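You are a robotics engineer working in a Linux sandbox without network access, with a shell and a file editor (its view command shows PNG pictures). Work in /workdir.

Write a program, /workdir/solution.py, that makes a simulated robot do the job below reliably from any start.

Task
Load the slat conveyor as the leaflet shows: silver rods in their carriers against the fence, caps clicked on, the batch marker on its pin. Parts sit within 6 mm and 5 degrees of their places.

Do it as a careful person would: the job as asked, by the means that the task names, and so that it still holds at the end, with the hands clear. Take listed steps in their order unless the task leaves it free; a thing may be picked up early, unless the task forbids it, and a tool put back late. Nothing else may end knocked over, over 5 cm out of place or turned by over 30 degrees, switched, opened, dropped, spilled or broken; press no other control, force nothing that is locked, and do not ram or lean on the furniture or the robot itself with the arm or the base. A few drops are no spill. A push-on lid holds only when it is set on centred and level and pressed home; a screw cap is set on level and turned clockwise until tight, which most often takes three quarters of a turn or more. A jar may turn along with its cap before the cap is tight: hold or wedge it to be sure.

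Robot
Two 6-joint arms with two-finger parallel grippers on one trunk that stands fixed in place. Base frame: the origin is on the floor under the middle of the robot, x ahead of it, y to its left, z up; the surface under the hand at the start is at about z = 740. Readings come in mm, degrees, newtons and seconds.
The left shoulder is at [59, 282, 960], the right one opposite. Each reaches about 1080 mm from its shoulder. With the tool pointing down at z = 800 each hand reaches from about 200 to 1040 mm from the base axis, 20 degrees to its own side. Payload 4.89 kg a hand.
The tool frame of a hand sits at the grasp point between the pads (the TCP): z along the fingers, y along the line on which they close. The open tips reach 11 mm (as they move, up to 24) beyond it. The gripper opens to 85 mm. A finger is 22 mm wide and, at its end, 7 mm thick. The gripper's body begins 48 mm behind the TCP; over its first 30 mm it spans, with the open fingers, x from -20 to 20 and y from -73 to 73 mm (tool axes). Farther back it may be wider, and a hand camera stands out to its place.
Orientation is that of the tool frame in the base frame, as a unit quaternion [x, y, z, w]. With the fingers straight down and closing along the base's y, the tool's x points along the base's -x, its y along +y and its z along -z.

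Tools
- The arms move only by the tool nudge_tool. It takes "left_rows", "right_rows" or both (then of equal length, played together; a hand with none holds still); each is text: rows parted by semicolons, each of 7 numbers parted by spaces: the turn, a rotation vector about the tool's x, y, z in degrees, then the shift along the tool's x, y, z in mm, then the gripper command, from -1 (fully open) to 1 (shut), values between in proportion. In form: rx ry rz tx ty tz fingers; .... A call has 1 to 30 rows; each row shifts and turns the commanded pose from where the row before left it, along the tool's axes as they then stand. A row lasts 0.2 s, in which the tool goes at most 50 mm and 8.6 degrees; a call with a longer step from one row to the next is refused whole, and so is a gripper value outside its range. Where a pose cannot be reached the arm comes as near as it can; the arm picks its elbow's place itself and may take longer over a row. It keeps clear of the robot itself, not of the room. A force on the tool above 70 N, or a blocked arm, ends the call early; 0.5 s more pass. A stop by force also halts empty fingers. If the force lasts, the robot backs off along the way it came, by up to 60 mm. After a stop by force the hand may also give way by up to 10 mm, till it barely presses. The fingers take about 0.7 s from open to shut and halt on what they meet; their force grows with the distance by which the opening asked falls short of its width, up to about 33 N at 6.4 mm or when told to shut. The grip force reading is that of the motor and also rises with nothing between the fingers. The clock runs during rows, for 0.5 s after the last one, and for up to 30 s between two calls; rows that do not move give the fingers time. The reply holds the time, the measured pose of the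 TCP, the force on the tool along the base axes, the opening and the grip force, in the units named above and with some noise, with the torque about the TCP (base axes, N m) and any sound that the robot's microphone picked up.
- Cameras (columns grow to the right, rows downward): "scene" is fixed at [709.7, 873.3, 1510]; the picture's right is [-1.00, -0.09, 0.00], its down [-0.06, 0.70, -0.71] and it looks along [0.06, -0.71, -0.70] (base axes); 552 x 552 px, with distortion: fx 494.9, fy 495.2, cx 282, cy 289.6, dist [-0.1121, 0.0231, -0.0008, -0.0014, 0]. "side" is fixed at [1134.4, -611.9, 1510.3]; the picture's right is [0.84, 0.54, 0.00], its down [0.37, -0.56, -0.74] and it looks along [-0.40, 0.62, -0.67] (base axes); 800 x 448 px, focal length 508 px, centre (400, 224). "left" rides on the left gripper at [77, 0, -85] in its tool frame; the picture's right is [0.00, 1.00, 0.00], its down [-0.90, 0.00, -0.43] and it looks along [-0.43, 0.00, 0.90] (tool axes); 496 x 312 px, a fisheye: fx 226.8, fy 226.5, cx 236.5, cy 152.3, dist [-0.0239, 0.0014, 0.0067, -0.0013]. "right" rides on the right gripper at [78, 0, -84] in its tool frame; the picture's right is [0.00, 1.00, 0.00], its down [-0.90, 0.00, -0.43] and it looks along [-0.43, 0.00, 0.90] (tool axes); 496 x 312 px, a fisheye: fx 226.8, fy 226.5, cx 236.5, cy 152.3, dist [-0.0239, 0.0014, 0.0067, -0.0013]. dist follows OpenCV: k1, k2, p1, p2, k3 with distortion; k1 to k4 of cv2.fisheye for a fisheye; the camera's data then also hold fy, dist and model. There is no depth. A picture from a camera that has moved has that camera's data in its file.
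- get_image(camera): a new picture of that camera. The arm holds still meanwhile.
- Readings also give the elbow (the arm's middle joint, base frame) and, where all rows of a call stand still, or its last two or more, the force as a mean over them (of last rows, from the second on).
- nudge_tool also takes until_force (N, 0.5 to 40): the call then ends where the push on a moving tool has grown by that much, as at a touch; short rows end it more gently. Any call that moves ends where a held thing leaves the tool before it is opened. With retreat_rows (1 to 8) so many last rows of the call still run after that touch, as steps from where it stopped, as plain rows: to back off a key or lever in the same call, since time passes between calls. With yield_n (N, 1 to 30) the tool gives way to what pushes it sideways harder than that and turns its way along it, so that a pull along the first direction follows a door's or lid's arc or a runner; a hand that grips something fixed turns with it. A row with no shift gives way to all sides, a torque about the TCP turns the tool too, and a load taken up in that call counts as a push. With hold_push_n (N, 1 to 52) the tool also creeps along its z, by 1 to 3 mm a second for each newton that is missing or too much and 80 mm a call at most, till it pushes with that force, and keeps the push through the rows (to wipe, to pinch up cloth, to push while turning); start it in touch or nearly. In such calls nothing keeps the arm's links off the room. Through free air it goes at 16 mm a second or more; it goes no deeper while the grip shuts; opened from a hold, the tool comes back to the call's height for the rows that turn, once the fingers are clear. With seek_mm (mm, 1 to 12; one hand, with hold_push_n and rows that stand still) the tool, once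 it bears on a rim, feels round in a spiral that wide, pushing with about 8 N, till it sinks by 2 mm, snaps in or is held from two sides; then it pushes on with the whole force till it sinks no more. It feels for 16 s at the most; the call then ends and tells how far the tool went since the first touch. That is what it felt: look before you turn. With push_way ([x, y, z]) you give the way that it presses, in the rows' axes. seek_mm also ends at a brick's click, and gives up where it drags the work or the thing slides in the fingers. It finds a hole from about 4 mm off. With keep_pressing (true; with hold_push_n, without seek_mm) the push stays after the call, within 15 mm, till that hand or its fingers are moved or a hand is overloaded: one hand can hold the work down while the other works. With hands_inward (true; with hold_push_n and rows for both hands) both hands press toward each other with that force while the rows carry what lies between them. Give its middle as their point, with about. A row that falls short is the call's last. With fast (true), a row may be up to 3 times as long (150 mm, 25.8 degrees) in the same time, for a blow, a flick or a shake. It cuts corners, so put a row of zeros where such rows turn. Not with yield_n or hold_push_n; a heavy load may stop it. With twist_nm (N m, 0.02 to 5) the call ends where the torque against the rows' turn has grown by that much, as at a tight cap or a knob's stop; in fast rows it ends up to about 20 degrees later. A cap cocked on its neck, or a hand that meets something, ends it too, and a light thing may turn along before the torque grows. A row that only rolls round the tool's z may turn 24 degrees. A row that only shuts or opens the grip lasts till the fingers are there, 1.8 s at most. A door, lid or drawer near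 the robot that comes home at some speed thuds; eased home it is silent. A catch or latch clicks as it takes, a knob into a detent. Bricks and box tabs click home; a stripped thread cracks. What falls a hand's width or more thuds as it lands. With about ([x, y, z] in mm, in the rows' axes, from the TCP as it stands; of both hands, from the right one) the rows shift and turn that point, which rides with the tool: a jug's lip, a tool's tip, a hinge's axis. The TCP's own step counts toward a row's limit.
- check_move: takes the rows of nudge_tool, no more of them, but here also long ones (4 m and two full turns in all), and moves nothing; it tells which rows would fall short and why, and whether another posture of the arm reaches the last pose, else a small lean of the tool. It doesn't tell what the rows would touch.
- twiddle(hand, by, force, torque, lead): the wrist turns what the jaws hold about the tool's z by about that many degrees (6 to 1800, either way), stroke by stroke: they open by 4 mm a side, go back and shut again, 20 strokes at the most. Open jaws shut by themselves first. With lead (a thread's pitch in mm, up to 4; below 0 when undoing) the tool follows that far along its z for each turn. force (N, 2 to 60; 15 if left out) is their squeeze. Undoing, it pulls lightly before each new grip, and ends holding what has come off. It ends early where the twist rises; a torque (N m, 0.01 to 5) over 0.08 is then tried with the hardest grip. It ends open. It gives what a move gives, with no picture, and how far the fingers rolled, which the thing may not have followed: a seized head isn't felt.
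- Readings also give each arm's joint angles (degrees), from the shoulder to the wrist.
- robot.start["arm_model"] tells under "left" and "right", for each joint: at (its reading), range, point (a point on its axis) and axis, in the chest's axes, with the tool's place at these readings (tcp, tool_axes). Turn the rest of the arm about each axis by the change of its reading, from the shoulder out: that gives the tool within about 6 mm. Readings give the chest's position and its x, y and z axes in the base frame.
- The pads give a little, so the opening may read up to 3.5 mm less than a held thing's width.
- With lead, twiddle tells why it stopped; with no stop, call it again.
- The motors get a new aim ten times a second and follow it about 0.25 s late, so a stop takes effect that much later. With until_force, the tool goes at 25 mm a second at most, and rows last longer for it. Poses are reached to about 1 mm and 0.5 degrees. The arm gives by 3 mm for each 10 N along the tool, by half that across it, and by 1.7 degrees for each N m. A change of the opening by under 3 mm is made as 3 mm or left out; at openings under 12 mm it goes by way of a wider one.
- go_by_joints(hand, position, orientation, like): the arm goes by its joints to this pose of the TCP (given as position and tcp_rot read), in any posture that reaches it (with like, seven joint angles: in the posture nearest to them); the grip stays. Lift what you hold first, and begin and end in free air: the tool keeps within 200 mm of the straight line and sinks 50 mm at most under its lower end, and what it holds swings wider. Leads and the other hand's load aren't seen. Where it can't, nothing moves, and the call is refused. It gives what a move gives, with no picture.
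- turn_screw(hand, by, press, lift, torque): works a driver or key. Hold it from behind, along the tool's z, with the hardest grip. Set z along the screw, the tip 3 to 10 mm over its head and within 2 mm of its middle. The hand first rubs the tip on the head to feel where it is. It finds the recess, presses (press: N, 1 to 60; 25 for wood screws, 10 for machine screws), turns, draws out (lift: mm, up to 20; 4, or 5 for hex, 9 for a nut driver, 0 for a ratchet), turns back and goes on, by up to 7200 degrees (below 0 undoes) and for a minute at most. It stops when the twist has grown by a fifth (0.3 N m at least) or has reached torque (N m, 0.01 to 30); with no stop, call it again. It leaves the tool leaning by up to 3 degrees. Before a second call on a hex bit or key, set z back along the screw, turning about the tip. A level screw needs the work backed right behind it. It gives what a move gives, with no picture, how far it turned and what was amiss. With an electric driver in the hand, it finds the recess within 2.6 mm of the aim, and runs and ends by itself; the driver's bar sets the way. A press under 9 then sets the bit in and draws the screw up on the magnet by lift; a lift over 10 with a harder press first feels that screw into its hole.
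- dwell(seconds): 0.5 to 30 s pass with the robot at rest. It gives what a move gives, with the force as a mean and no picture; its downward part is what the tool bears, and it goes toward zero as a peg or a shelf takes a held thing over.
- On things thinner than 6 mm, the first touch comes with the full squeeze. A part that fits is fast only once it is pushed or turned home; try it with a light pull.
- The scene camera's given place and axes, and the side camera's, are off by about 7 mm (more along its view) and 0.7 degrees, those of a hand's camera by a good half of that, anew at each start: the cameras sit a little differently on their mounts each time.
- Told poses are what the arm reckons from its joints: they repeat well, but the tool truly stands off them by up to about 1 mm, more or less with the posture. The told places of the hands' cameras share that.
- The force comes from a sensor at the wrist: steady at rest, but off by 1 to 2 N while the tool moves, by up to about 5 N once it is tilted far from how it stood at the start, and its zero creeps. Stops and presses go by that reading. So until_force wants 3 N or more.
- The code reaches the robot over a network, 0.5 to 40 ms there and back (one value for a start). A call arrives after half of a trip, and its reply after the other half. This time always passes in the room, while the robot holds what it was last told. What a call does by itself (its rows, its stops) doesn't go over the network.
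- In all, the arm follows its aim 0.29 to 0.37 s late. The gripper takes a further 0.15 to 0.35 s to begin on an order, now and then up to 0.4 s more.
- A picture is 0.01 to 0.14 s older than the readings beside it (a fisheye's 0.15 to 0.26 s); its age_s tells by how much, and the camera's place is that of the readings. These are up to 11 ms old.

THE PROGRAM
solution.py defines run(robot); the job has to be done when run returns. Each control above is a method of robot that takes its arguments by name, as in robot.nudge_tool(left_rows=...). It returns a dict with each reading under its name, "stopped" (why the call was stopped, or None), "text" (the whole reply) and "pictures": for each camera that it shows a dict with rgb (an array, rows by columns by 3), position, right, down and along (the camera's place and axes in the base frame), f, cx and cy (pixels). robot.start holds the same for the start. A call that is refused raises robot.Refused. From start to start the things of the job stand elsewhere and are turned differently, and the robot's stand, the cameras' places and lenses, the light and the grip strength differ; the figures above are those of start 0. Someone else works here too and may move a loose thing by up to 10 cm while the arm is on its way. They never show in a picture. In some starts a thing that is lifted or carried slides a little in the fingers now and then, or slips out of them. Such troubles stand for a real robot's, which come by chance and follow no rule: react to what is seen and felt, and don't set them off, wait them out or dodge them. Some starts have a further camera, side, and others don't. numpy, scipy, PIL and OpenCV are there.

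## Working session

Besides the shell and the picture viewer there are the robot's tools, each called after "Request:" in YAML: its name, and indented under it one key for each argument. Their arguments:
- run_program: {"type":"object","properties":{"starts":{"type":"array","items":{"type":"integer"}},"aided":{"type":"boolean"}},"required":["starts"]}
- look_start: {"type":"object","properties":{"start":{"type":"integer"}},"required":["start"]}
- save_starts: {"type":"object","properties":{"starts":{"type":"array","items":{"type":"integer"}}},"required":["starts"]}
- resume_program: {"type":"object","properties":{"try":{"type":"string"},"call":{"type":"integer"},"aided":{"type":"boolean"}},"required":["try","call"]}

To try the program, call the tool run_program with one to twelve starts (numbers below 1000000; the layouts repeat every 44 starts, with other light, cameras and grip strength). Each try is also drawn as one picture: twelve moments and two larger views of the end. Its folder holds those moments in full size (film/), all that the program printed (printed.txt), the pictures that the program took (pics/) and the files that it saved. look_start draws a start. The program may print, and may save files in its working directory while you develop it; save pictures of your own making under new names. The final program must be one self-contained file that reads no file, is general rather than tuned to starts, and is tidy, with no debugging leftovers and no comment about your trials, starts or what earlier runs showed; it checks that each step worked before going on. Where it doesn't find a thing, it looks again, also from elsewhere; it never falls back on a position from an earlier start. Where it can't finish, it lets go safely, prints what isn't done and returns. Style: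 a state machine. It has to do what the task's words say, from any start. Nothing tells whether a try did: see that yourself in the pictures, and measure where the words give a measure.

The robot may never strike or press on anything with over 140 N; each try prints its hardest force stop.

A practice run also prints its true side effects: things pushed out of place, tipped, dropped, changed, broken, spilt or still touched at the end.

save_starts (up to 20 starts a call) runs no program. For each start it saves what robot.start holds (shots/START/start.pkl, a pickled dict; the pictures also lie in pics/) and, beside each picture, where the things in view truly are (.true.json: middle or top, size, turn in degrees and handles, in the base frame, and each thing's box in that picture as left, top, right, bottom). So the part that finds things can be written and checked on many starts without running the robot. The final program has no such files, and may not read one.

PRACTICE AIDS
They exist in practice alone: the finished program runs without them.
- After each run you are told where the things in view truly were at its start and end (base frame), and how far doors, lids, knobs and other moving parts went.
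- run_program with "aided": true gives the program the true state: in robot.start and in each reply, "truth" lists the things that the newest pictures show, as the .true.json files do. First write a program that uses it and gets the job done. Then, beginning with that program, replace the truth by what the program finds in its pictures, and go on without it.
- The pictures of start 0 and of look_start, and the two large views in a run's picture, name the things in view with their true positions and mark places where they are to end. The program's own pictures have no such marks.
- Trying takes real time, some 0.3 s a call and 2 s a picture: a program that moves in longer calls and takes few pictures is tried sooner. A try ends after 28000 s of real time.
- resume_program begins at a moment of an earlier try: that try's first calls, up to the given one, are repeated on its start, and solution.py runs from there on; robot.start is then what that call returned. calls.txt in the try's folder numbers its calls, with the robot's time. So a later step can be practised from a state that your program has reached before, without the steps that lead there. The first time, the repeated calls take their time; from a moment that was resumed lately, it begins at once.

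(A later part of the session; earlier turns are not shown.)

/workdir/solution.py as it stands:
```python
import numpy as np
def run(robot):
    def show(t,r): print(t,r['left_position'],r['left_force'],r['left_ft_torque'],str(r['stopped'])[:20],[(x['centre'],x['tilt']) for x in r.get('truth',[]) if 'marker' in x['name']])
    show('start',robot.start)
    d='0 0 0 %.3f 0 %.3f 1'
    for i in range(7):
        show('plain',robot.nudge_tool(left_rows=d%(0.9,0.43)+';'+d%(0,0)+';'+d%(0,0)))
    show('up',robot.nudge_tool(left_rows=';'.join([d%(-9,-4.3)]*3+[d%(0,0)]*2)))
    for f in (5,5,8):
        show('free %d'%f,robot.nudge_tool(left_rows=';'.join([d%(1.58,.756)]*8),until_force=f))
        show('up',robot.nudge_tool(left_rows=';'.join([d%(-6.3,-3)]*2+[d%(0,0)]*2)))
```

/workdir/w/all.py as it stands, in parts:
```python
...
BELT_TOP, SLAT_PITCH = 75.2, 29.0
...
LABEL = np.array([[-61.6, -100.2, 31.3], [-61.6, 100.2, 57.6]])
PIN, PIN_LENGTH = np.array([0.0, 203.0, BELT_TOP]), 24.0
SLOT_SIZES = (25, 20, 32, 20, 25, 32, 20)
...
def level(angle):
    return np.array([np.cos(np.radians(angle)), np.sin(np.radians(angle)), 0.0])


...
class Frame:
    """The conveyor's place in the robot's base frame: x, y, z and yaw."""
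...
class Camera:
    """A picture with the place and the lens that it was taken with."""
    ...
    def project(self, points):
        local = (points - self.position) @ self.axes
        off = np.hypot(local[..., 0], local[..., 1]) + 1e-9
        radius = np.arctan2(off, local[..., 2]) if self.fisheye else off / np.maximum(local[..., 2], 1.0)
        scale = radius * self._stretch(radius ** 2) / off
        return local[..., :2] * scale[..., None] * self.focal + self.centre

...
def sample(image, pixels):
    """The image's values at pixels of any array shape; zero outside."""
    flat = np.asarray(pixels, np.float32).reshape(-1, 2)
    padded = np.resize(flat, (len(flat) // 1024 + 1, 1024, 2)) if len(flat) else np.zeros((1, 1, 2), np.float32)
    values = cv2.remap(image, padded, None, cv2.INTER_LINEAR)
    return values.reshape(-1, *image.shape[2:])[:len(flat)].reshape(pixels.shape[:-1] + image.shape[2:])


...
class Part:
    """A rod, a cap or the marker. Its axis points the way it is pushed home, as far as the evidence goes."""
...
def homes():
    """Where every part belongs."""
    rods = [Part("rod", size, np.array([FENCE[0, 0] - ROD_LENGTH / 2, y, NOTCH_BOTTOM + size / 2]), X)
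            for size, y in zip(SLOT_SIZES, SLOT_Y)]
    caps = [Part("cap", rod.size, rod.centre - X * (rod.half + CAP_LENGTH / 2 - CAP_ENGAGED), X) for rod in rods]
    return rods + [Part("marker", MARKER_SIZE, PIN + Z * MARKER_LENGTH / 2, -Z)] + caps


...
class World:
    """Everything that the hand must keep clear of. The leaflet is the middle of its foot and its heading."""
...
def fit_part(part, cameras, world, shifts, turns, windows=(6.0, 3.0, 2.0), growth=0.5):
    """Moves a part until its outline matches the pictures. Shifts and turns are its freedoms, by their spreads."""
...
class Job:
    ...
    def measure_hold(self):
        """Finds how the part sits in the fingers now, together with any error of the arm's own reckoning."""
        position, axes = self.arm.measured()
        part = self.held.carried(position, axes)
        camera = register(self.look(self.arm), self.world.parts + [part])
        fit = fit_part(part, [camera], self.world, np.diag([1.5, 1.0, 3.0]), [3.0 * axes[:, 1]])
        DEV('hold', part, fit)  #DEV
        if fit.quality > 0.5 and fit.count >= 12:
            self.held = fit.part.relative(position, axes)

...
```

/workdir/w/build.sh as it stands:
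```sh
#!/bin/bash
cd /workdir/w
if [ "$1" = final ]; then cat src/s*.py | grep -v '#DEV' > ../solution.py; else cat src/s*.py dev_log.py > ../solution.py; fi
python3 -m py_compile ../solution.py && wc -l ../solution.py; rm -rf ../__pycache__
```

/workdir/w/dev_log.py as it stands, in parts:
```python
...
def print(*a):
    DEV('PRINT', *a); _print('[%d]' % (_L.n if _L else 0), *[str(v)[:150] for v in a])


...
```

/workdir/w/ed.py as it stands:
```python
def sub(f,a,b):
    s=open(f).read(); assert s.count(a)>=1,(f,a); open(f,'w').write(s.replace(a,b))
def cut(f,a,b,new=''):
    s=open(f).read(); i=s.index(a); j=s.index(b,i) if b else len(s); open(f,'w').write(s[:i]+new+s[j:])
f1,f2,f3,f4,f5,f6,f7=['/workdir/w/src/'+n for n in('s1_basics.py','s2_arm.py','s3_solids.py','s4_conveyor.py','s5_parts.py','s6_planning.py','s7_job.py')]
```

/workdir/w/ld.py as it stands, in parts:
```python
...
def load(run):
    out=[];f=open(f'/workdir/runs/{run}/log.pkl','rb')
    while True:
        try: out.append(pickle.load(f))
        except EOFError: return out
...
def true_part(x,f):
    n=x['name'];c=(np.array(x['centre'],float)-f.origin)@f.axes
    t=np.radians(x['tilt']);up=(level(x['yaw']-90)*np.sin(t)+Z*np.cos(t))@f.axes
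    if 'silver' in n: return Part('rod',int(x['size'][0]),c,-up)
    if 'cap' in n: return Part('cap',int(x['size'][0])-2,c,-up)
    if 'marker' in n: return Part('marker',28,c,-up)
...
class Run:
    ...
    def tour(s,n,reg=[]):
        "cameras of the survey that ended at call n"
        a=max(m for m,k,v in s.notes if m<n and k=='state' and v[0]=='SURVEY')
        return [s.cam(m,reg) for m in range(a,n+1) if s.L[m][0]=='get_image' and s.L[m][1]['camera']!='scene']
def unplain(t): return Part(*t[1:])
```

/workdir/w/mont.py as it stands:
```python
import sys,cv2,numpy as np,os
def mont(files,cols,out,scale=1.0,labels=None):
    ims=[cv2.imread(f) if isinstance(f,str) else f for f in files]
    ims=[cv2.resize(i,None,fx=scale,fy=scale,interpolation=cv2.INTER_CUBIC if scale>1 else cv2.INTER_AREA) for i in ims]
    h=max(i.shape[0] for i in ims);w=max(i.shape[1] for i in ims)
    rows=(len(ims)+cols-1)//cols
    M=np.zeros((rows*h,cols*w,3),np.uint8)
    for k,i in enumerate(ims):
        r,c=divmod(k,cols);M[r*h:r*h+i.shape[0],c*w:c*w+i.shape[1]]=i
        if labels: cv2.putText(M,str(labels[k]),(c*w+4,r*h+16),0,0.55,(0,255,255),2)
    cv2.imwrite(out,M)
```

```bash
cd /workdir/w; cat a6.py ld.py m3.py m4.py; ls ../runs | tail -30
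```

```text
from ld import *
D={'cap':[],'marker':[]};FE=[]
for run in sorted(sum([glob.glob('/workdir/runs/'+a) for a in sys.argv[1:]],[])):
    R=Run(os.path.basename(run));est=R.f
    tf=Frame([np.rint((est.place[0]-8)/50)*50+8,np.rint(est.place[1]/50)*50,740,0]);FE.append(est.place-tf.place)
    for i,(n,k,v) in enumerate(R.notes):
        if k=='hold' and len(v)==2 and R.notes[i+1][2][0] in('FIT_CAP','SET_MARKER'):
            h=homes()[[x for x in R.notes[:i] if x[1]=='plan'][-1][2][0]];arm=R.L[n][1]['camera']
            before,after=v[0][3],v[1][1][3]
            T=[p for p in (true_part(x,tf) for x in R.L[n][2]['truth']) if p and p.like(h)]
            if not T: continue
            t=min(T,key=lambda p:np.linalg.norm(p.centre-after))
            D[h.kind].append(np.r_[before-t.centre,after-t.centre,h.size,arm=='left',v[1][2]])
FE=np.array(FE);print('frame err',FE.mean(0),FE.std(0))
for k,d in D.items():
    d=np.array(d);print(k,len(d),'before',d[:,:3].mean(0),d[:,:3].std(0),'after',d[:,3:6].mean(0),d[:,3:6].std(0))
    for nm,m in [(s,d[:,6]==s) for s in (20,25,32)]+[('left',d[:,7]==1),('right',d[:,7]==0)]:
        if m.any(): print('  ',nm,m.sum(),d[m,:3].mean(0),d[m,:3].std(0),'|',d[m,3:6].mean(0),d[m,3:6].std(0))
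    for w in (0.5,0.7): print('  mix',w,(w*d[:,3:6]+(1-w)*d[:,:3]).std(0))
import pickle,numpy as np,sys,glob,time,cv2,os
np.set_printoptions(precision=2,suppress=True,linewidth=200)
import types
S=types.ModuleType('S');sys.modules['S']=S
exec(compile(''.join(open(f).read() for f in sorted(glob.glob('/workdir/w/src/s*.py'))),'/workdir/w/all.py','exec'),S.__dict__)
open('/workdir/w/all.py','w').write(''.join(open(f).read() for f in sorted(glob.glob('/workdir/w/src/s*.py'))))
S.DEV=lambda *a:None
from S import *
from mont import mont
def load(run):
    out=[];f=open(f'/workdir/runs/{run}/log.pkl','rb')
    while True:
        try: out.append(pickle.load(f))
        except EOFError: return out
def shots_of(L):
    out=[];last=L[0][2]
    for n,kw,r in L:
        if n=='get_image' and kw['camera'] in('left','right'):
            h=kw['camera'];out.append((h,Camera(r['pictures'][h]),np.array(last[h+'_position']),Rotation.from_quat(last[h+'_tcp_rot']).as_matrix(),last[h+'_width'],r.get('truth')))
        elif n!='note' and 'left_position' in r: last=r
    return out
def big(c,k=2): return cv2.resize(c.rgb[:,:,::-1],None,fx=k,fy=k,interpolation=cv2.INTER_CUBIC)
def dots(im,uv,col,k=2,r=1):
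    for p in np.reshape(uv,(-1,2)): cv2.circle(im,tuple(int(v) for v in np.round((p+.5)*k-.5)),r,col,-1)
STARTS=[0,1,2,4,6,7,9,10,12,14,15,16]
def true_part(x,f):
    n=x['name'];c=(np.array(x['centre'],float)-f.origin)@f.axes
    t=np.radians(x['tilt']);up=(level(x['yaw']-90)*np.sin(t)+Z*np.cos(t))@f.axes
    if 'silver' in n: return Part('rod',int(x['size'][0]),c,-up)
    if 'cap' in n: return Part('cap',int(x['size'][0])-2,c,-up)
    if 'marker' in n: return Part('marker',28,c,-up)
def survey(i):
    L=load(f'008_start{i}');place,m,ps,lf=pickle.load(open('/workdir/w/cal.pkl','rb'))[i];f=Frame(place)
    cams=[];T={}
    for (h,c,p,R,w,tr),(cp,ca) in zip(shots_of(L),ps):
        c=c.placed(cp,ca);hide_hand(c,*f.from_base(p,R),w,3);cams.append(c)
        for x in tr: T[x['name'],tuple(x['centre'])]=x
    return f,cams,[p for p in (true_part(x,f) for x in T.values()) if p],lf
class Run:
    def __init__(s,run):
        s.A=load(run);s.L=[x for x in s.A if x[0]!='note'];s.notes=[];n=-1
        for x in s.A:
            if x[0]=='note': s.notes.append((n,x[1],x[2]))
            else: n+=1
        e=[x for x in s.notes if x[1]=='end'][-1][2];s.mounts=dict(zip(('left','right'),e[0]));s.f=Frame(e[1])
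        s.leaflet=[x for x in s.notes if x[1]=='stock'][0][2][1]
    def truth(s,n): return [p for p in (true_part(x,s.f) for x in s.L[n][2]['truth']) if p]
    def cam(s,n,reg=None):
        h=s.L[n][1]['camera'];c=Camera(s.L[n][2]['pictures'][h]).nudged(s.mounts[h]).within(s.f)
        m=n
        while h+'_position' not in s.L[m][2]: m-=1
        r=s.L[m][2];c.hand=s.f.from_base(np.array(r[h+'_position']),Rotation.from_quat(r[h+'_tcp_rot']).as_matrix())
        hide_hand(c,*c.hand,r[h+'_width'],3.0)
        return c if reg is None else register(c,reg)
    def tour(s,n,reg=[]):
        "cameras of the survey that ended at call n"
        a=max(m for m,k,v in s.notes if m<n and k=='state' and v[0]=='SURVEY')
        return [s.cam(m,reg) for m in range(a,n+1) if s.L[m][0]=='get_image' and s.L[m][1]['camera']!='scene']
def unplain(t): return Part(*t[1:])
from ld import *
# in-hand, survey and inspect mouth signs on natural runs; single-view showing after release
out={'hold':[],'survey':[],'inspect':[],'show':[]}
for run in sorted(glob.glob('/workdir/runs/011_*')):
    run=os.path.basename(run);R=Run(run);W=World(R.leaflet)
    n,k,v=[x for x in R.notes if x[1]=='stock'][0];cams=R.tour(n);P=[unplain(p) for p in v[2]]
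    for cap in P:
        if cap.kind=='cap':
            o=oriented(replace(cap,evidence=0),seeing(cams,cap),World(R.leaflet,[p for p in P if p is not cap]));out['survey'].append(o.evidence*np.sign(-o.axis[2]))
    for n,k,v in R.notes:
        if k=='hold' and v[0][1]=='cap' and v[1][2]>.5:
            cap=unplain(v[1][1]);c=R.cam(n,[]);out['hold'].append(mouth_sign(cap,-1,c,W))
        if k=='inspect' and v[0][1]=='cap' and v[0][4][2]<-.9 and v[1][2]>.6:
            out['inspect'].append(mouth_sign(unplain(v[1][1]),-1,R.cam(n),W))
        if k=='home' and R.L[n][0]=='get_image' and R.L[n-2][0]!='get_image' and R.L[n-4][0]!='get_image' and 'rod' not in v[0]:
            c=R.cam(n);h=min([h for h in homes() if h.name==v[0]],key=lambda h:np.linalg.norm(h.centre-c.hand[0]))
            out['show'].append(showing(h,[c],World(R.leaflet,homes()[:7])))
for k,v in out.items(): print(k,len(v),'None',sum(x is None for x in v),np.percentile([x for x in v if x is not None] or [0],[0,2,10,50,100]))
from ld import *
R=Run('017_start44');W=World(R.leaflet);ims=[];lab=[]
cap=Part('cap',25,np.array([-219.2,-77.8,9]),Z)
for n in [m for m in range(336,395) if R.L[m][0]=='get_image']:
    c=R.cam(n);f=fit_resting(cap,[c],W)
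    if f.quality<.5: continue
    s=mouth_sign(f.part,1,c,W);u,v=c.project(f.part.centre).astype(int);k=int(26*magnification(c,cap))
    if min(u,v)<k: continue
    ims.append(cv2.resize(c.rgb[v-k:v+k,u-k:u+k,::-1],(150,150),interpolation=cv2.INTER_CUBIC));lab.append('%d %s m%.1f'%(n,s if s is None else round(s,1),magnification(c,cap)))
mont(ims[:10],5,'m1.png',1.3,lab[:10])
016_start11
017_start44
017_start45
017_start46
017_start47
017_start48
017_start49
017_start50
017_start51
017_start52
017_start53
017_start54
017_start55
018_start56
018_start57
018_start58
018_start59
018_start60
018_start61
018_start62
018_start63
019_start88
019_start89
019_start90
019_start91
019_start92
019_start93
019_start94
019_start95
020_start95
```

```bash
cd /workdir/w; cat src/s4*.py
```

```text
# ---------------------------------------------------------------- seeing the conveyor

CHANNELS = {"light": (1 / 3, 1 / 3, 1 / 3), "dark": (-1 / 3, -1 / 3, -1 / 3), "orange": (1, -1, 0),
            "red": (1, -0.7, -0.3), "yellow": (0.5, 0.5, -1), "blue": (-0.8, -0.2, 1), "green": (-0.7, 1, -0.3)}
HUES = {"orange": (6, 17), "yellow": (20, 36), "green": (58, 82), "blue": (98, 122), "red": (168, 186)}


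def channel(camera, name):
    """The picture as one number a pixel, high where it has the named look."""
    if name not in camera.channels:
        camera.channels[name] = camera.rgb.astype(np.float32) @ np.array(CHANNELS[name], np.float32)
    return camera.channels[name]


def colour_mask(camera, name):
    hue, saturation, value = cv2.split(cv2.cvtColor(camera.rgb, cv2.COLOR_RGB2HSV))
    low, high = HUES[name]
    return (((hue.astype(int) - low) % 180 <= high - low) & (saturation > 95) & (value > 45)).astype(np.float32)


def hide_hand(camera, position, axes, opening, margin):
    """Marks the pixels that show the hand itself, or lie outside the lens, as of no use."""
    usable = np.zeros(camera.rgb.shape[:2], np.uint8)
    cv2.circle(usable, tuple(np.rint(camera.centre).astype(int)), int(1.04 * camera.focal[0]), 1, -1)
    for low, high in np.r_[hand_blocks(opening)[:10], [[(-20, -42, -85), (18, 42, -64)]]]:
        corners = grid(*np.stack([low - margin, (low + high) / 2, high + margin], 1))
        pixels = camera.project(position + corners @ axes.T)
        cv2.fillConvexPoly(usable, cv2.convexHull(np.rint(pixels).astype(np.int32)), 0)
    usable[:2], usable[-2:], usable[:, :2], usable[:, -2:] = 0, 0, 0, 0
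    camera.usable = usable.astype(np.float32)


def pixel_grid(camera):
    return np.stack(np.meshgrid(np.arange(camera.rgb.shape[1]), np.arange(camera.rgb.shape[0])), -1).astype(float)


def best_place(cameras, patterns, ranges, steps):
    """The place (x, y, yaw) on a grid at which weighted points best match their masks."""
    def pick(places):
        cos, sin = np.cos(np.radians(places[:, 2:])), np.sin(np.radians(places[:, 2:]))
        total = np.zeros(len(places))
        for points, weights, masks in patterns:
            spots = np.stack([places[:, :1] + cos * points[:, 0] - sin * points[:, 1],
                              places[:, 1:2] + sin * points[:, 0] + cos * points[:, 1],
                              0 * cos + points[:, 2]], -1)
            total += sum(sample(mask, camera.project(spots)) @ weights for camera, mask in zip(cameras, masks))
        return places[total.argmax()], total.max()

    place, score = pick(grid(*(np.arange(low, high, step) for (low, high), step in zip(ranges, steps))))
    for width in (2.0, 1.0, 0.5):
        place, score = pick(place + width * grid(*(np.linspace(-step, step, 11) for step in steps)))
    return place, score


def find_conveyor(cameras):
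    """A first guess of the conveyor's frame from its orange wheels and yellow fence, or None."""
    angle = np.radians(np.arange(-90, 91, 45))
    wheels = np.array([(58 * i, WHEEL_Y * j + 30 * np.sin(a), WHEEL_Z + 33 * np.cos(a))
                       for i in (-1, 1) for j in (-1, 1) for a in angle])
    fence = np.linspace((60, FENCE[0, 1] + 5, 112), (60, FENCE[1, 1] - 5, 112), 12)
    patterns = [(points + Z * TABLE_HEIGHT, np.full(len(points), 1 / len(points)),
                 [cv2.GaussianBlur(colour_mask(camera, name), (0, 0), 2.5) for camera in cameras])
                for points, name in ((wheels, "orange"), (fence, "yellow"))]
    place, score = best_place(cameras, patterns, ((650, 1200), (-320, 320), (-30, 31)), (15, 20, 3))
    return Frame([place[0], place[1], TABLE_HEIGHT, place[2]]) if score > 0.6 else None


def find_leaflet(cameras):
    """The middle of the leaflet's foot, and the heading in which it leans."""
    slope = np.array([np.sin(np.radians(LEAFLET_LEAN)), 0.0, np.cos(np.radians(LEAFLET_LEAN))])
    half, points, weights = LEAFLET_WIDTH / 2, [], []
    for inset, weight in ((6.0, 1.0), (24.0, 1.0), (-6.0, -1.0), (-24.0, -1.0)):
        rim = [(side * (half - inset), up) for side in (-1, 1) for up in np.linspace(20, LEAFLET_LENGTH - 20, 7)]
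        rim += [(across, up) for across in np.linspace(20 - half, half - 20, 8) for up in (inset, LEAFLET_LENGTH - inset)]
        points += [Y * across + slope * up for across, up in rim]
        weights += [weight] * len(rim)
    masks = []
    for camera in cameras:
        paper = cv2.morphologyEx(camera.rgb.min(2), cv2.MORPH_CLOSE, np.ones((15, 15), np.uint8)).astype(np.float32)
        paper = np.clip(paper / np.percentile(paper, 96) * 8 - 5.6, -1, 1) * camera.usable
        paper[over_conveyor(camera.position, camera.position + 2000 * camera.rays(pixel_grid(camera)))] = 0.0
        masks.append(cv2.GaussianBlur(paper, (0, 0), 2.0))
    patterns = [(np.array(points), np.array(weights), masks)]
    return best_place(cameras, patterns, ((90, 330), (-260, 261), (-40, 41)), (12, 16, 5))[0]


def conveyor_edges():
    """Points on the conveyor's sharp edges, their tangents and what each one outlines."""
    points, tangents, kinds = [], [], []

    def line(kind, first, last, count):
        first, last = np.array(first, float), np.array(last, float)
        points.extend(first + (np.arange(count)[:, None] + 0.5) / count * (last - first))
        tangents.extend([unit(last - first)] * count)
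        kinds.extend([kind] * count)

    def arc(kind, centre, radius, degrees):
        for angle in np.radians(degrees):
            points.append(np.array(centre) + radius * np.array([0.0, np.sin(angle), np.cos(angle)]))
            tangents.append(np.array([0.0, np.cos(angle), -np.sin(angle)]))
            kinds.append(kind)

    for y in np.arange(-7, 8) * SLAT_PITCH:
        line(BELT, (-30, y, BELT_TOP), (28, y, BELT_TOP), 5)
    for (size, y), x in itertools.product(zip(SLOT_SIZES, SLOT_Y), np.ravel(CARRIER_PLATES)):
        line(CARRIER, (x, y - 20, BELT_TOP), (x, y + 20, BELT_TOP), 4)
        for side in (y - CARRIER_HALF_WIDTH, y + CARRIER_HALF_WIDTH):
            line(CARRIER, (x, side, BELT_TOP + 3), (x, side, BELT_TOP + 26), 3)
        arc(CARRIER, (x, y, NOTCH_BOTTOM + size / 2 + 1), size / 2 + 1, np.linspace(110, 250, 7))
    for x, i, j in itertools.product(WHEEL_FACES, (-1, 1), (-1, 1)):
        arc(WHEEL, (i * x, j * WHEEL_Y, WHEEL_Z), WHEEL_RADIUS, np.arange(0, 360, 10))
    (x0, y0, z0), (x1, y1, z1) = FENCE
    for x, z in itertools.product((x0, x1), (z0, z1)):
        line(RAIL, (x, y0, z), (x, y1, z), 36)
    for x, y in itertools.product((x0, x1), (y0, y1)):
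        line(RAIL, (x, y, z0), (x, y, z1), 6)
    (x, y0, z0), (_, y1, z1) = LABEL
    for first, last, count in (((x, y0, z0), (x, y1, z0), 20), ((x, y0, z1), (x, y1, z1), 20),
                               ((x, y0, z0), (x, y0, z1), 4), ((x, y1, z0), (x, y1, z1), 4)):
        line(CHASSIS, first, last, count)
    return np.array(points), np.array(tangents), np.array(kinds)


EDGES = conveyor_edges()
EDGE_CHANNELS = {BELT: "light", CHASSIS: "light", CARRIER: "dark", WHEEL: "orange", RAIL: "yellow"}


def visible_edges(camera, parts):
    """The edge points that this camera can see: place, tangent, way to the inside, and kind."""
    keep = sample(camera.usable, camera.project(EDGES[0])) > 0.99
    points, tangents, kinds = (values[keep] for values in EDGES)
    sight = unit(points - camera.position)
    across = unit(np.cross(tangents, sight))
    material, early = material_seen(camera.position, np.vstack([points + 1.6 * across, points - 1.6 * across]), parts)
    material, early = material.reshape(2, -1), early.reshape(2, -1)
    own = (material == kinds) & (np.abs(early) < 9.0)
    outline = (own[0] != own[1]) & (material[0] != material[1]) & (early.max(0) < 9.0)
    inward = across * np.where(own[0], 1.0, -1.0)[:, None]
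    label = kinds == CHASSIS
    inward[label] = across[label] * np.sign(((LABEL.mean(0) - points[label]) * across[label]).sum(1))[:, None]
    keep = np.where(label | (kinds == BELT), own.all(0), outline) & ~(label & (sight[:, 0] < 0.35))
    return points[keep], tangents[keep], inward[keep], kinds[keep]


def edge_normals(camera, points, tangents, inward):
    pixels = camera.project(points)
    run = unit(camera.project(points + tangents) - pixels)
    normals = np.stack([-run[:, 1], run[:, 0]], 1)
    return pixels, normals * np.sign(((camera.project(points + inward) - pixels) * normals).sum(1))[:, None]


def locate_edges(camera, image, pixels, normals, window, line=False, least=6.0):
    """Looks along the normals for the steepest rise, or for a dark line. Returns pixels and which were found."""
    steps = np.arange(-window - 3, window + 3.01, 0.25)
    track = pixels[:, None] + steps[:, None] * normals[:, None]
    profile = sample(image, track)
    response = gaussian_filter1d(profile, 3, axis=1, order=1 + line, truncate=5.0) * (16 if line else 4)
    response = response[:, 12:-12] * (sample(camera.usable, track[:, 12:-12]) > 0.5)
    best = response.argmax(1)
    found = (best > 0) & (best < response.shape[1] - 1) & (response.max(1) > least)
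    best = np.clip(best, 1, response.shape[1] - 2)
    before, peak, after = (response[np.arange(len(best)), best + i] for i in (-1, 0, 1))
    offset = steps[12:-12][best] + 0.125 * (before - after) / np.minimum(before - 2 * peak + after, -1e-6)
    return pixels + offset[:, None] * normals, found & (before != 0) & (after != 0)


def match_edges(camera, edges, window):
    """Pairs edge points with where the picture shows them. Wide searches use the coloured edges only."""
    points, tangents, inward, kinds = edges
    pixels, normals = edge_normals(camera, points, tangents, inward)
    found = np.zeros(len(points), bool)
    for kind, name in EDGE_CHANNELS.items():
        these = kinds == kind
        if these.any() and (window <= 4 or kind in (WHEEL, RAIL)):
            pixels[these], found[these] = locate_edges(camera, channel(camera, name), pixels[these], normals[these],
                                                       window, line=kind == BELT)
    return points[found], pixels[found], normals[found]


def misfit(camera, points, pixels, normals):
    return ((camera.project(points) - pixels) * normals).sum(1)


def soften(errors, scale):
    """Errors in units of their spread, with outliers weighing little."""
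    return np.sign(errors) * np.sqrt(np.log1p((errors / scale) ** 2)) * min(scale / 0.6, 1.0)


def calibrate(frame, shots):
    """Fits the conveyor's frame and the mounts of the hand cameras to (hand index, camera) pairs."""
    count = len(shots)
    spread = np.r_[30, 30, 4, 3, np.tile([5, 5, 5, 0.5, 0.5, 0.5], 2), np.tile([0.4] * 3 + [0.05] * 3, count)]

    def unpack(values):
        values = values * spread
        place, twists = Frame(frame.place + values[:4]), values[4:].reshape(-1, 6)
        cameras = [camera.nudged(twists[hand] + twists[2 + i]).within(place) for i, (hand, camera) in enumerate(shots)]
        return place, twists[:2], cameras

    def errors(values):
        fits = [misfit(camera, *match) for camera, match in zip(unpack(values)[2], matches)]
        return np.r_[soften(np.concatenate(fits), window / 4), values]

    values = np.zeros(len(spread))
    for window in (16, 8, 4, 2.5, 1.5):
        cameras = unpack(values)[2]
        if window in (16, 4):
            edges = [visible_edges(camera, []) for camera in cameras]
        matches = [match_edges(camera, seen, window) for camera, seen in zip(cameras, edges)]
        values = least_squares(errors, values, max_nfev=6).x
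    place, mounts, cameras = unpack(values)
    close = sum((np.abs(misfit(camera, *match)) < 0.6).sum() for camera, match in zip(cameras, matches))
    return place, mounts, cameras, close / max(1, sum(len(seen[0]) for seen in edges))


def register(camera, parts):
    """Corrects a hand camera's place by the conveyor's edges in its picture."""
    spread = np.array([1.0, 1.0, 1.0, 0.1, 0.1, 0.1])
    edges, values = visible_edges(camera, parts), np.zeros(6)
    if len(edges[0]) < 30:
        return camera
    for window in (3.0, 1.5):
        match = match_edges(camera.nudged(values * spread), edges, window)
        values = least_squares(lambda v: np.r_[soften(misfit(camera.nudged(v * spread), *match), window / 4), v],
                               values, max_nfev=8).x
    return camera.nudged(values * spread)
```

```bash
cd /workdir/w; cat > h3.py <<'E'
from ld import *
C=[]
for run in sorted(sum([glob.glob('/workdir/runs/'+a) for a in ('011_*','012_*','013_*','014_*','015_*','016_*','017_*','018_*','019_*')],[])):
    try: R=Run(os.path.basename(run))
    except Exception as e: continue
    est=R.f
    tf=Frame([np.rint((est.place[0]-8)/50)*50+8,np.rint(est.place[1]/50)*50,740,0])
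    for i,(n,k,v) in enumerate(R.notes):
        if k=='hold' and len(v)==2 and v[0][1]=='marker' and R.notes[i+1][2][0] in('SET_MARKER',):
            T=[p for p in (true_part(x,tf) for x in R.L[n][2]['truth']) if p and p.kind=='marker']
            if not T: continue
            part=unplain(v[0]);W=World(R.leaflet,homes()[:7]);c=R.cam(n,W.parts+[part])
            th=[x[2] for x in R.notes[i+1:i+16] if x[1]=='threaded']
            C.append((os.path.basename(run),n,part,c,W,T[0],len(th)))
pickle.dump([(a,b,(p.kind,p.size,p.centre,p.axis),c.__dict__,W.leaflet,(t.kind,t.size,t.centre,t.axis),k) for a,b,p,c,W,t,k in C],open('hold.pkl','wb'))
print(len(C))
E
python3 h3.py
cat > h4.py <<'E'
from ld import *
C=pickle.load(open('hold.pkl','rb'))
def cam(d):
    c=Camera.__new__(Camera);c.__dict__.update(d);return c
var={'now':([1.5,1,3],3,.5),'t.5':([1.5,1,3],.3,.5),'t0':([1.5,1,1.0],0.01,1.5),'tt':([1.0,1,1.0],1,1.5)}
E={k:[] for k in var};E['pre']=[]
for run,n,p,c,lf,t,k in C:
    p,t,c=Part(*p),Part(*t),cam(c);W=World(lf,homes()[:7]);ax=c.hand[1]
    pitch=np.degrees(np.arccos(-ax[2,2]))
    tm=t.centre+t.axis*31*np.sign(-t.axis[2])
    s='%s %d p%.0f k%d pre %s tilt %.1f'%(run,n,pitch,k,(p.centre+p.axis*31-tm)[:2],np.degrees(np.arccos(abs(t.axis[2]))));E['pre'].append((p.centre+p.axis*31-tm)[:2])
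    for nm,(sp,ti,g) in var.items():
        f=fit_part(p,[c],W,np.diag(sp),[ti*ax[:,1]],growth=g);e=(f.part.centre+f.part.axis*31-tm)[:2];E[nm].append(e)
        s+=' | %s q%.2f n%d'%(e,f.quality,f.count)
    print(s)
for k,e in E.items(): e=np.array(e);print(k,e.mean(0),e.std(0),np.abs(e).max(0))
E
python3 h4.py
```

```text
47
011_start1 222 p35 k0 pre [0.9  0.25] tilt 0.0 | [ 0.86 -0.67] q0.94 n31 | [ 0.82 -0.69] q0.93 n30 | [ 0.45 -0.64] q0.94 n31 | [ 0.64 -0.66] q0.94 n31
011_start10 258 p20 k0 pre [0.88 0.22] tilt 0.0 | [0.22 0.35] q0.94 n32 | [0.3  0.35] q0.94 n32 | [0.49 0.35] q0.94 n32 | [0.56 0.35] q0.94 n32
011_start11 286 p20 k0 pre [ 0.29 -0.36] tilt 0.0 | [-0.73 -0.07] q1.00 n32 | [-0.59 -0.07] q1.00 n32 | [-0.01 -0.08] q1.00 n32 | [ 0.   -0.08] q1.00 n32
011_start12 254 p35 k0 pre [-0.85  0.64] tilt 0.0 | [-0.32  0.19] q1.00 n31 | [-1.09  0.19] q1.00 n31 | [-1.02  0.2 ] q1.00 n31 | [-0.75  0.2 ] q1.00 n31
011_start13 257 p20 k0 pre [-0.08  0.16] tilt 0.0 | [-0.08  0.19] q1.00 n31 | [-0.2   0.19] q1.00 n31 | [0.04 0.19] q1.00 n31 | [0.03 0.19] q1.00 n31
011_start14 219 p20 k0 pre [ 0.31 -0.26] tilt 0.0 | [-0.52  0.4 ] q1.00 n32 | [-0.47  0.4 ] q1.00 n32 | [-0.4  0.4] q1.00 n32 | [-0.25  0.4 ] q1.00 n32
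011_start15 233 p35 k0 pre [0.5  0.03] tilt 0.0 | [-0.73 -0.14] q1.00 n30 | [-0.68 -0.14] q1.00 n30 | [-0.62 -0.14] q1.00 n31 | [-0.25 -0.13] q1.00 n31
011_start16 247 p20 k0 pre [ 0.36 -0.59] tilt 0.0 | [ 0.19 -0.59] q1.00 n31 | [ 0.19 -0.6 ] q1.00 n31 | [ 0.31 -0.6 ] q1.00 n31 | [ 0.3 -0.6] q1.00 n31
011_start17 216 p20 k0 pre [2.63 0.04] tilt 0.0 | [ 0.2  -0.41] q1.00 n31 | [ 0.56 -0.38] q0.97 n32 | [ 0.64 -0.38] q0.97 n32 | [ 1.29 -0.35] q0.97 n32
011_start18 257 p20 k0 pre [-0.02  0.14] tilt 0.0 | [-0.49 -0.13] q1.00 n32 | [-0.6  -0.13] q1.00 n32 | [-0.86 -0.14] q1.00 n32 | [-0.63 -0.13] q1.00 n32
011_start8 267 p21 k0 pre [ 1.29 -0.37] tilt 0.0 | [ 0.95 -0.22] q1.00 n32 | [ 0.77 -0.21] q1.00 n32 | [ 0.65 -0.22] q1.00 n32 | [ 0.84 -0.21] q1.00 n32
011_start9 266 p35 k0 pre [ 0.21 -0.02] tilt 0.0 | [-0.91 -0.16] q1.00 n32 | [-0.98 -0.16] q1.00 n32 | [-1.01 -0.16] q1.00 n32 | [-0.6  -0.16] q1.00 n32
017_start44 223 p20 k2 pre [0.51 0.46] tilt 0.0 | [-0.52  0.21] q1.00 n33 | [-0.5   0.21] q1.00 n33 | [-0.41  0.21] q1.00 n33 | [-0.14  0.21] q1.00 n33
017_start45 226 p35 k2 pre [2.11 0.16] tilt 0.0 | [ 1.77 -0.25] q1.00 n31 | [ 0.87 -0.31] q1.00 n31 | [ 0.87 -0.3 ] q1.00 n31 | [ 1.54 -0.21] q0.97 n33
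017_start46 257 p20 k3 pre [-0.35 -0.18] tilt 0.0 | [-0.94 -0.27] q1.00 n31 | [-0.94 -0.27] q1.00 n31 | [-0.34 -0.23] q1.00 n32 | [-0.38 -0.23] q1.00 n32
017_start47 302 p20 k2 pre [ 0.76 -0.19] tilt 0.0 | [-0.02 -0.34] q1.00 n32 | [ 0.07 -0.34] q1.00 n32 | [ 0.48 -0.32] q1.00 n32 | [ 0.56 -0.33] q1.00 n32
017_start48 232 p20 k2 pre [-0.3   0.05] tilt 0.0 | [-0.29 -0.36] q1.00 n30 | [-0.46 -0.37] q1.00 n30 | [-0.16 -0.36] q1.00 n30 | [-0.15 -0.37] q1.00 n30
017_start49 242 p20 k2 pre [0.7  0.16] tilt 0.0 | [1.1 0.1] q1.00 n31 | [0.86 0.1 ] q1.00 n31 | [0.95 0.1 ] q1.00 n31 | [0.92 0.1 ] q1.00 n31
017_start50 241 p35 k2 pre [ 0.09 -0.01] tilt 0.0 | [ 0.98 -0.73] q1.00 n32 | [-0.12 -0.68] q1.00 n32 | [-0.47 -0.67] q1.00 n33 | [-0.02 -0.69] q1.00 n33
017_start51 216 p20 k2 pre [-0.13 -0.64] tilt 0.0 | [-0.4   0.06] q1.00 n32 | [-0.62  0.05] q1.00 n33 | [-1.37  0.01] q1.00 n33 | [-0.93  0.03] q1.00 n33
017_start52 276 p20 k2 pre [0.99 0.78] tilt 0.0 | [0.76 0.29] q1.00 n29 | [0.63 0.28] q1.00 n30 | [1.03 0.29] q1.00 n30 | [1.08 0.29] q1.00 n30
017_start53 262 p35 k2 pre [-0.03  0.37] tilt 0.0 | [-0.06 -0.36] q1.00 n30 | [-0.92 -0.37] q1.00 n30 | [-0.89 -0.37] q1.00 n31 | [-0.32 -0.36] q1.00 n31
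017_start54 258 p20 k2 pre [ 0.98 -0.15] tilt 0.0 | [0.53 0.02] q1.00 n31 | [0.65 0.02] q1.00 n31 | [1.25 0.01] q1.00 n31 | [1.11 0.02] q1.00 n31
017_start55 287 p20 k2 pre [ 0.04 -0.55] tilt 0.0 | [ 0.1  -0.19] q1.00 n32 | [-0.07 -0.19] q1.00 n32 | [ 0.42 -0.19] q1.00 n32 | [ 0.34 -0.18] q1.00 n32
018_start56 236 p35 k1 pre [0.94 0.35] tilt 0.0 | [ 0.19 -0.09] q1.00 n29 | [-0.07 -0.09] q1.00 n29 | [-0.21 -0.09] q1.00 n29 | [ 0.33 -0.09] q1.00 n29
018_start57 258 p20 k1 pre [-0.36 -0.23] tilt 0.0 | [ 0.42 -0.2 ] q1.00 n30 | [ 0.05 -0.2 ] q1.00 n30 | [ 0.11 -0.2 ] q1.00 n30 | [-0.02 -0.21] q1.00 n30
018_start58 221 p20 k1 pre [ 1.7 -0.3] tilt 0.0 | [0.69 0.08] q1.00 n31 | [0.6  0.08] q1.00 n31 | [0.98 0.1 ] q1.00 n32 | [1.32 0.11] q1.00 n32
018_start59 235 p35 k1 pre [0.51 0.7 ] tilt 0.0 | [1.37 0.25] q1.00 n31 | [1.04 0.26] q1.00 n30 | [0.93 0.27] q1.00 n30 | [0.82 0.26] q1.00 n30
018_start60 231 p20 k2 pre [1.68 0.89] tilt 0.0 | [0.35 0.38] q1.00 n31 | [0.6  0.37] q1.00 n31 | [0.57 0.38] q1.00 n31 | [0.86 0.37] q1.00 n31
018_start61 230 p20 k2 pre [2.65 1.12] tilt 0.0 | [ 0.6  -0.21] q1.00 n32 | [ 0.88 -0.21] q1.00 n32 | [ 0.84 -0.21] q1.00 n32 | [ 1.33 -0.2 ] q1.00 n32
018_start62 260 p20 k1 pre [ 0.83 -0.38] tilt 0.0 | [0.06 0.15] q1.00 n30 | [0.04 0.14] q1.00 n30 | [0.13 0.14] q1.00 n31 | [0.38 0.14] q1.00 n31
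018_start63 243 p20 k2 pre [0.26 1.23] tilt 0.0 | [0.53 0.2 ] q1.00 n32 | [0.4 0.2] q1.00 n32 | [0.63 0.19] q1.00 n32 | [0.55 0.19] q1.00 n32
019_start88 452 p20 k2 pre [-1.   -0.73] tilt 0.0 | [-0.09 -0.54] q1.00 n33 | [-0.54 -0.52] q1.00 n33 | [-0.57 -0.53] q1.00 n33 | [-0.63 -0.52] q1.00 n33
019_start90 510 p20 k2 pre [ 0.53 -0.58] tilt 0.0 | [-0.22  0.02] q1.00 n32 | [-0.27  0.01] q1.00 n32 | [-0.01  0.02] q1.00 n32 | [0.14 0.03] q1.00 n32
019_start91 499 p20 k2 pre [ 1.39 -0.61] tilt 0.0 | [ 0.48 -0.34] q1.00 n31 | [ 0.33 -0.34] q1.00 n31 | [ 0.94 -0.33] q1.00 n31 | [ 1.21 -0.33] q1.00 n31
019_start92 496 p21 k2 pre [0.71 0.17] tilt 0.0 | [ 0.74 -0.03] q1.00 n30 | [ 0.44 -0.03] q1.00 n30 | [ 0.7  -0.03] q1.00 n30 | [ 0.8  -0.03] q1.00 n30
019_start93 256 p20 k2 pre [0.54 0.42] tilt 0.0 | [1.05 0.33] q1.00 n32 | [0.77 0.32] q1.00 n31 | [0.74 0.33] q1.00 n32 | [0.74 0.32] q1.00 n31
019_start94 415 p35 k3 pre [-0.36 -0.57] tilt 0.0 | [-1.03  0.07] q1.00 n29 | [-0.91  0.06] q1.00 n29 | [-0.96  0.07] q1.00 n29 | [-0.84  0.06] q1.00 n30
019_start95 479 p70 k11 pre [-0.3  -0.35] tilt 0.0 | [ 5.03 -2.51] q0.90 n40 | [ 1.76 -0.54] q0.90 n40 | [ 1.28 -0.26] q0.93 n40 | [ 1.28 -0.33] q0.93 n40
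019_start95 551 p64 k11 pre [-1.17 -1.91] tilt 6.0 | [-2.39 -1.77] q0.79 n39 | [-0.6  -2.84] q0.97 n39 | [-0.52 -2.88] q0.95 n39 | [-1.97 -2.02] q0.97 n39
019_start95 623 p67 k11 pre [-0.24 -2.25] tilt 4.0 | [ 2.5  -3.45] q1.00 n41 | [ 0.83 -2.53] q1.00 n41 | [ 0.83 -2.53] q1.00 n41 | [-0.44 -1.78] q1.00 n38
019_start95 709 p70 k11 pre [-0.21 -0.59] tilt 0.0 | [ 5.45 -3.04] q0.90 n39 | [ 1.79 -1.02] q0.85 n40 | [ 1.28 -0.71] q0.87 n39 | [ 1.26 -0.7 ] q0.90 n39
019_start95 770 p64 k11 pre [-1.76 -3.01] tilt 7.0 | [-1.91 -3.47] q0.75 n40 | [-1.06 -3.99] q0.79 n38 | [-0.92 -4.07] q0.76 n38 | [-2.25 -3.27] q0.79 n38
019_start95 847 p65 k11 pre [ 0.13 -2.79] tilt 5.0 | [-0.36 -2.38] q0.80 n40 | [ 0.65 -2.97] q0.97 n38 | [ 0.83 -3.08] q0.97 n38 | [-0.42 -2.34] q0.97 n38
019_start95 932 p70 k11 pre [-0.78 -0.58] tilt 0.0 | [ 4.8  -2.85] q0.85 n40 | [ 0.7  -0.43] q0.80 n40 | [-0.25  0.12] q0.75 n40 | [ 0.15 -0.12] q0.75 n40
019_start95 1009 p63 k11 pre [-1.66 -2.06] tilt 7.0 | [-2.32 -2.26] q0.81 n37 | [-0.9  -3.16] q0.81 n37 | [-0.82 -3.22] q0.81 n37 | [-1.84 -2.53] q0.84 n37
019_start95 1078 p65 k11 pre [ 0.16 -2.48] tilt 5.0 | [ 0.32 -2.52] q0.78 n37 | [ 0.82 -2.77] q0.97 n38 | [ 0.94 -2.84] q0.97 n38 | [ 1.37 -3.08] q0.93 n40
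now [ 0.38 -0.58] [1.53 1.09] [5.45 3.47]
t.5 [ 0.1 -0.5] [0.74 1.03] [1.79 3.99]
t0 [ 0.16 -0.48] [0.73 1.06] [1.37 4.07]
tt [ 0.19 -0.4 ] [0.89 0.87] [2.25 3.27]
pre [ 0.34 -0.31] [0.93 0.94] [2.65 3.01]
```

```bash
cd /workdir/w; python3 - <<'E'
from ed import *
sub(f1,"PIN, PIN_LENGTH = np.array([0.0, 203.0, BELT_TOP]), 24.0","PIN, PIN_LENGTH = np.array([0.0, 203.0, BELT_TOP]), 28.0")
sub(f7,"""        fit = fit_part(part, [camera], self.world, np.diag([1.5, 1.0, 3.0]), [3.0 * axes[:, 1]])
""","""        tilt = 3.0 if part.kind == "cap" else 0.4
        fit = fit_part(part, [camera], self.world, np.diag([1.5, 1.0, 3.0]), [tilt * axes[:, 1]])
""")
E
cat > lf.py <<'E'
from ld import *
ims=[]
for run in ('017_start46','017_start50'):
    R=Run(run);n=[x for x in R.notes if x[1]=='stock'][0][0];cams=R.tour(n);lf=R.leaflet
    slope=level(lf[2])*np.sin(np.radians(30))+Z*np.cos(np.radians(30));ac=level(lf[2]+90)
    g=np.stack(np.meshgrid(np.linspace(220,-220,880),np.linspace(310,-10,640)),-1)
    P=np.r_[lf[:2],0]+g[...,:1]*ac+g[...,1:]*slope
    c=max(cams,key=lambda c:sample(c.usable,c.project(P[::20,::20])).mean()/np.linalg.norm(c.position-P[320,440])**.5)
    ims.append(sample(c.rgb,c.project(P))[:,:,::-1])
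cv2.imwrite('m1.png',np.hstack(ims))
E
python3 lf.py; ls /workdir /workdir/start0 /workdir/start0/pics
```

```text
/workdir:
pics
runs
shots
solution.py
start0
w

/workdir/start0:
pics

/workdir/start0/pics:
000_left.json
000_left.png
000_right.json
000_right.png
000_scene.json
000_scene.png
000_side.json
000_side.png
```

View /workdir/w/m1.png

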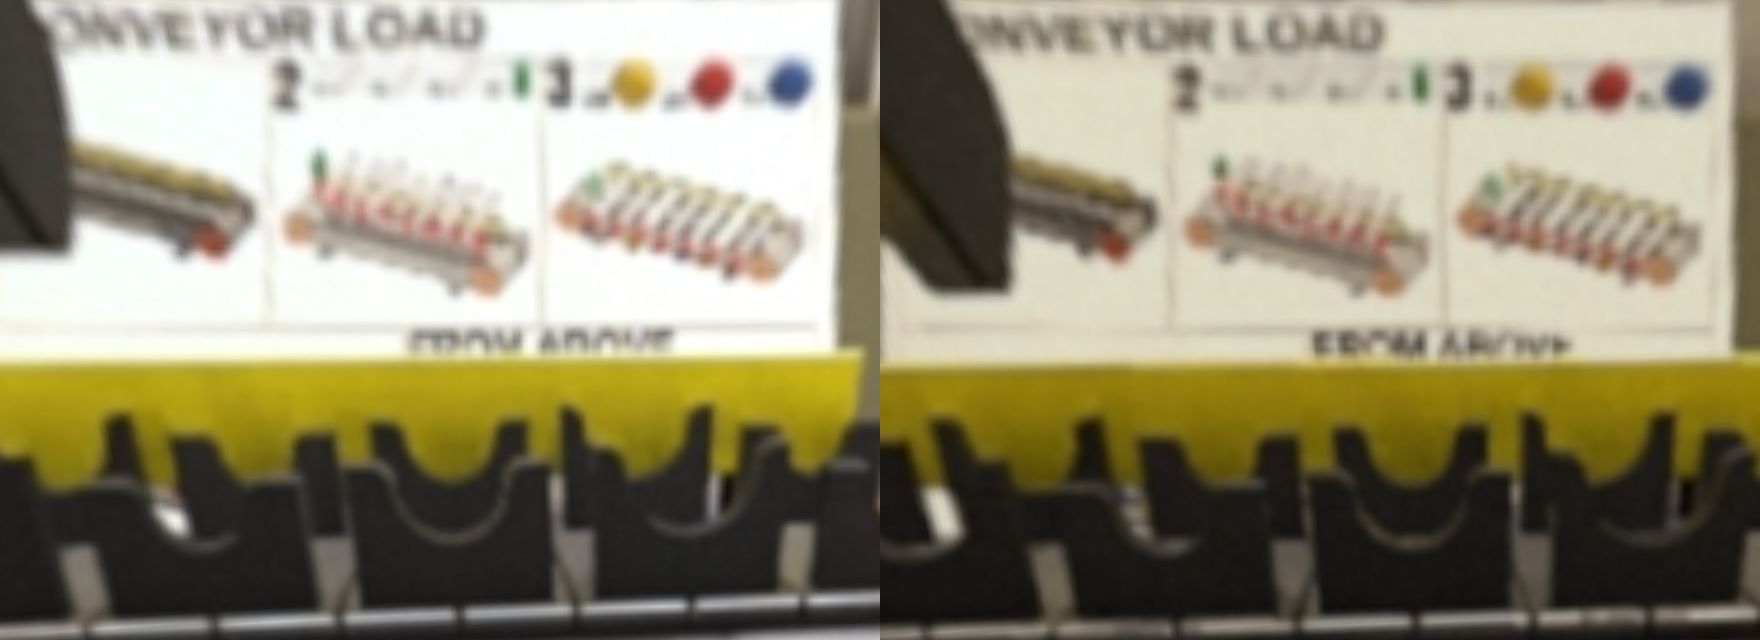

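```bash
cd /workdir/w; ./build.sh; cat a8.py
```

```text
1988 ../solution.py
# usage: a8.py runs -> for each drop: where the hand was, where the part was seen next
from ld import *
for run in sys.argv[1:]:
    R=Run(run);print('==',run)
    for i,(n,k,v) in enumerate(R.notes):
        if k=='PRINT' and ('injected' in v[0] or 'left the tool' in v[0]):
            pl=[x for x in R.notes[:i] if x[1]=='plan'][-1][2];h=pl[1];p=unplain(pl[2]);r=R.L[n][2]
            pos,ax=R.f.from_base(np.array(r[h+'_position']),Rotation.from_quat(r[h+'_tcp_rot']).as_matrix())
            before=[unplain(q) for q in [x for x in R.notes[:i] if x[1]=='stock'][-1][2][2]]
            after=[unplain(q) for q in [x for x in R.notes[i:] if x[1]=='stock'][0][2][2]]
            new=[q for q in after if q.like(p) and not any(b.like(q) and np.linalg.norm(b.centre-q.centre)<3 and b is not None and np.linalg.norm(b.centre-p.centre)>5 for b in before)]
            print(n,v[0][:5],'nat' if 'tool' in v[0] else 'inj',p.name,p.centre.round(),'hand',pos.round(),'->',[(q.centre.round().tolist(),q.axis.round(1).tolist(),round(q.evidence,1)) for q in new])
        elif k=='plan' and not v[5][3]: print('   ',n,'detour',unplain(v[2]).name,v[2][3].round(),v[2][4].round(1),'->',v[5][1][3],v[5][1][4].round(1))
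        elif k=='drag' or (k=='PRINT'): print('   ',n,k,str(v)[:100])
```

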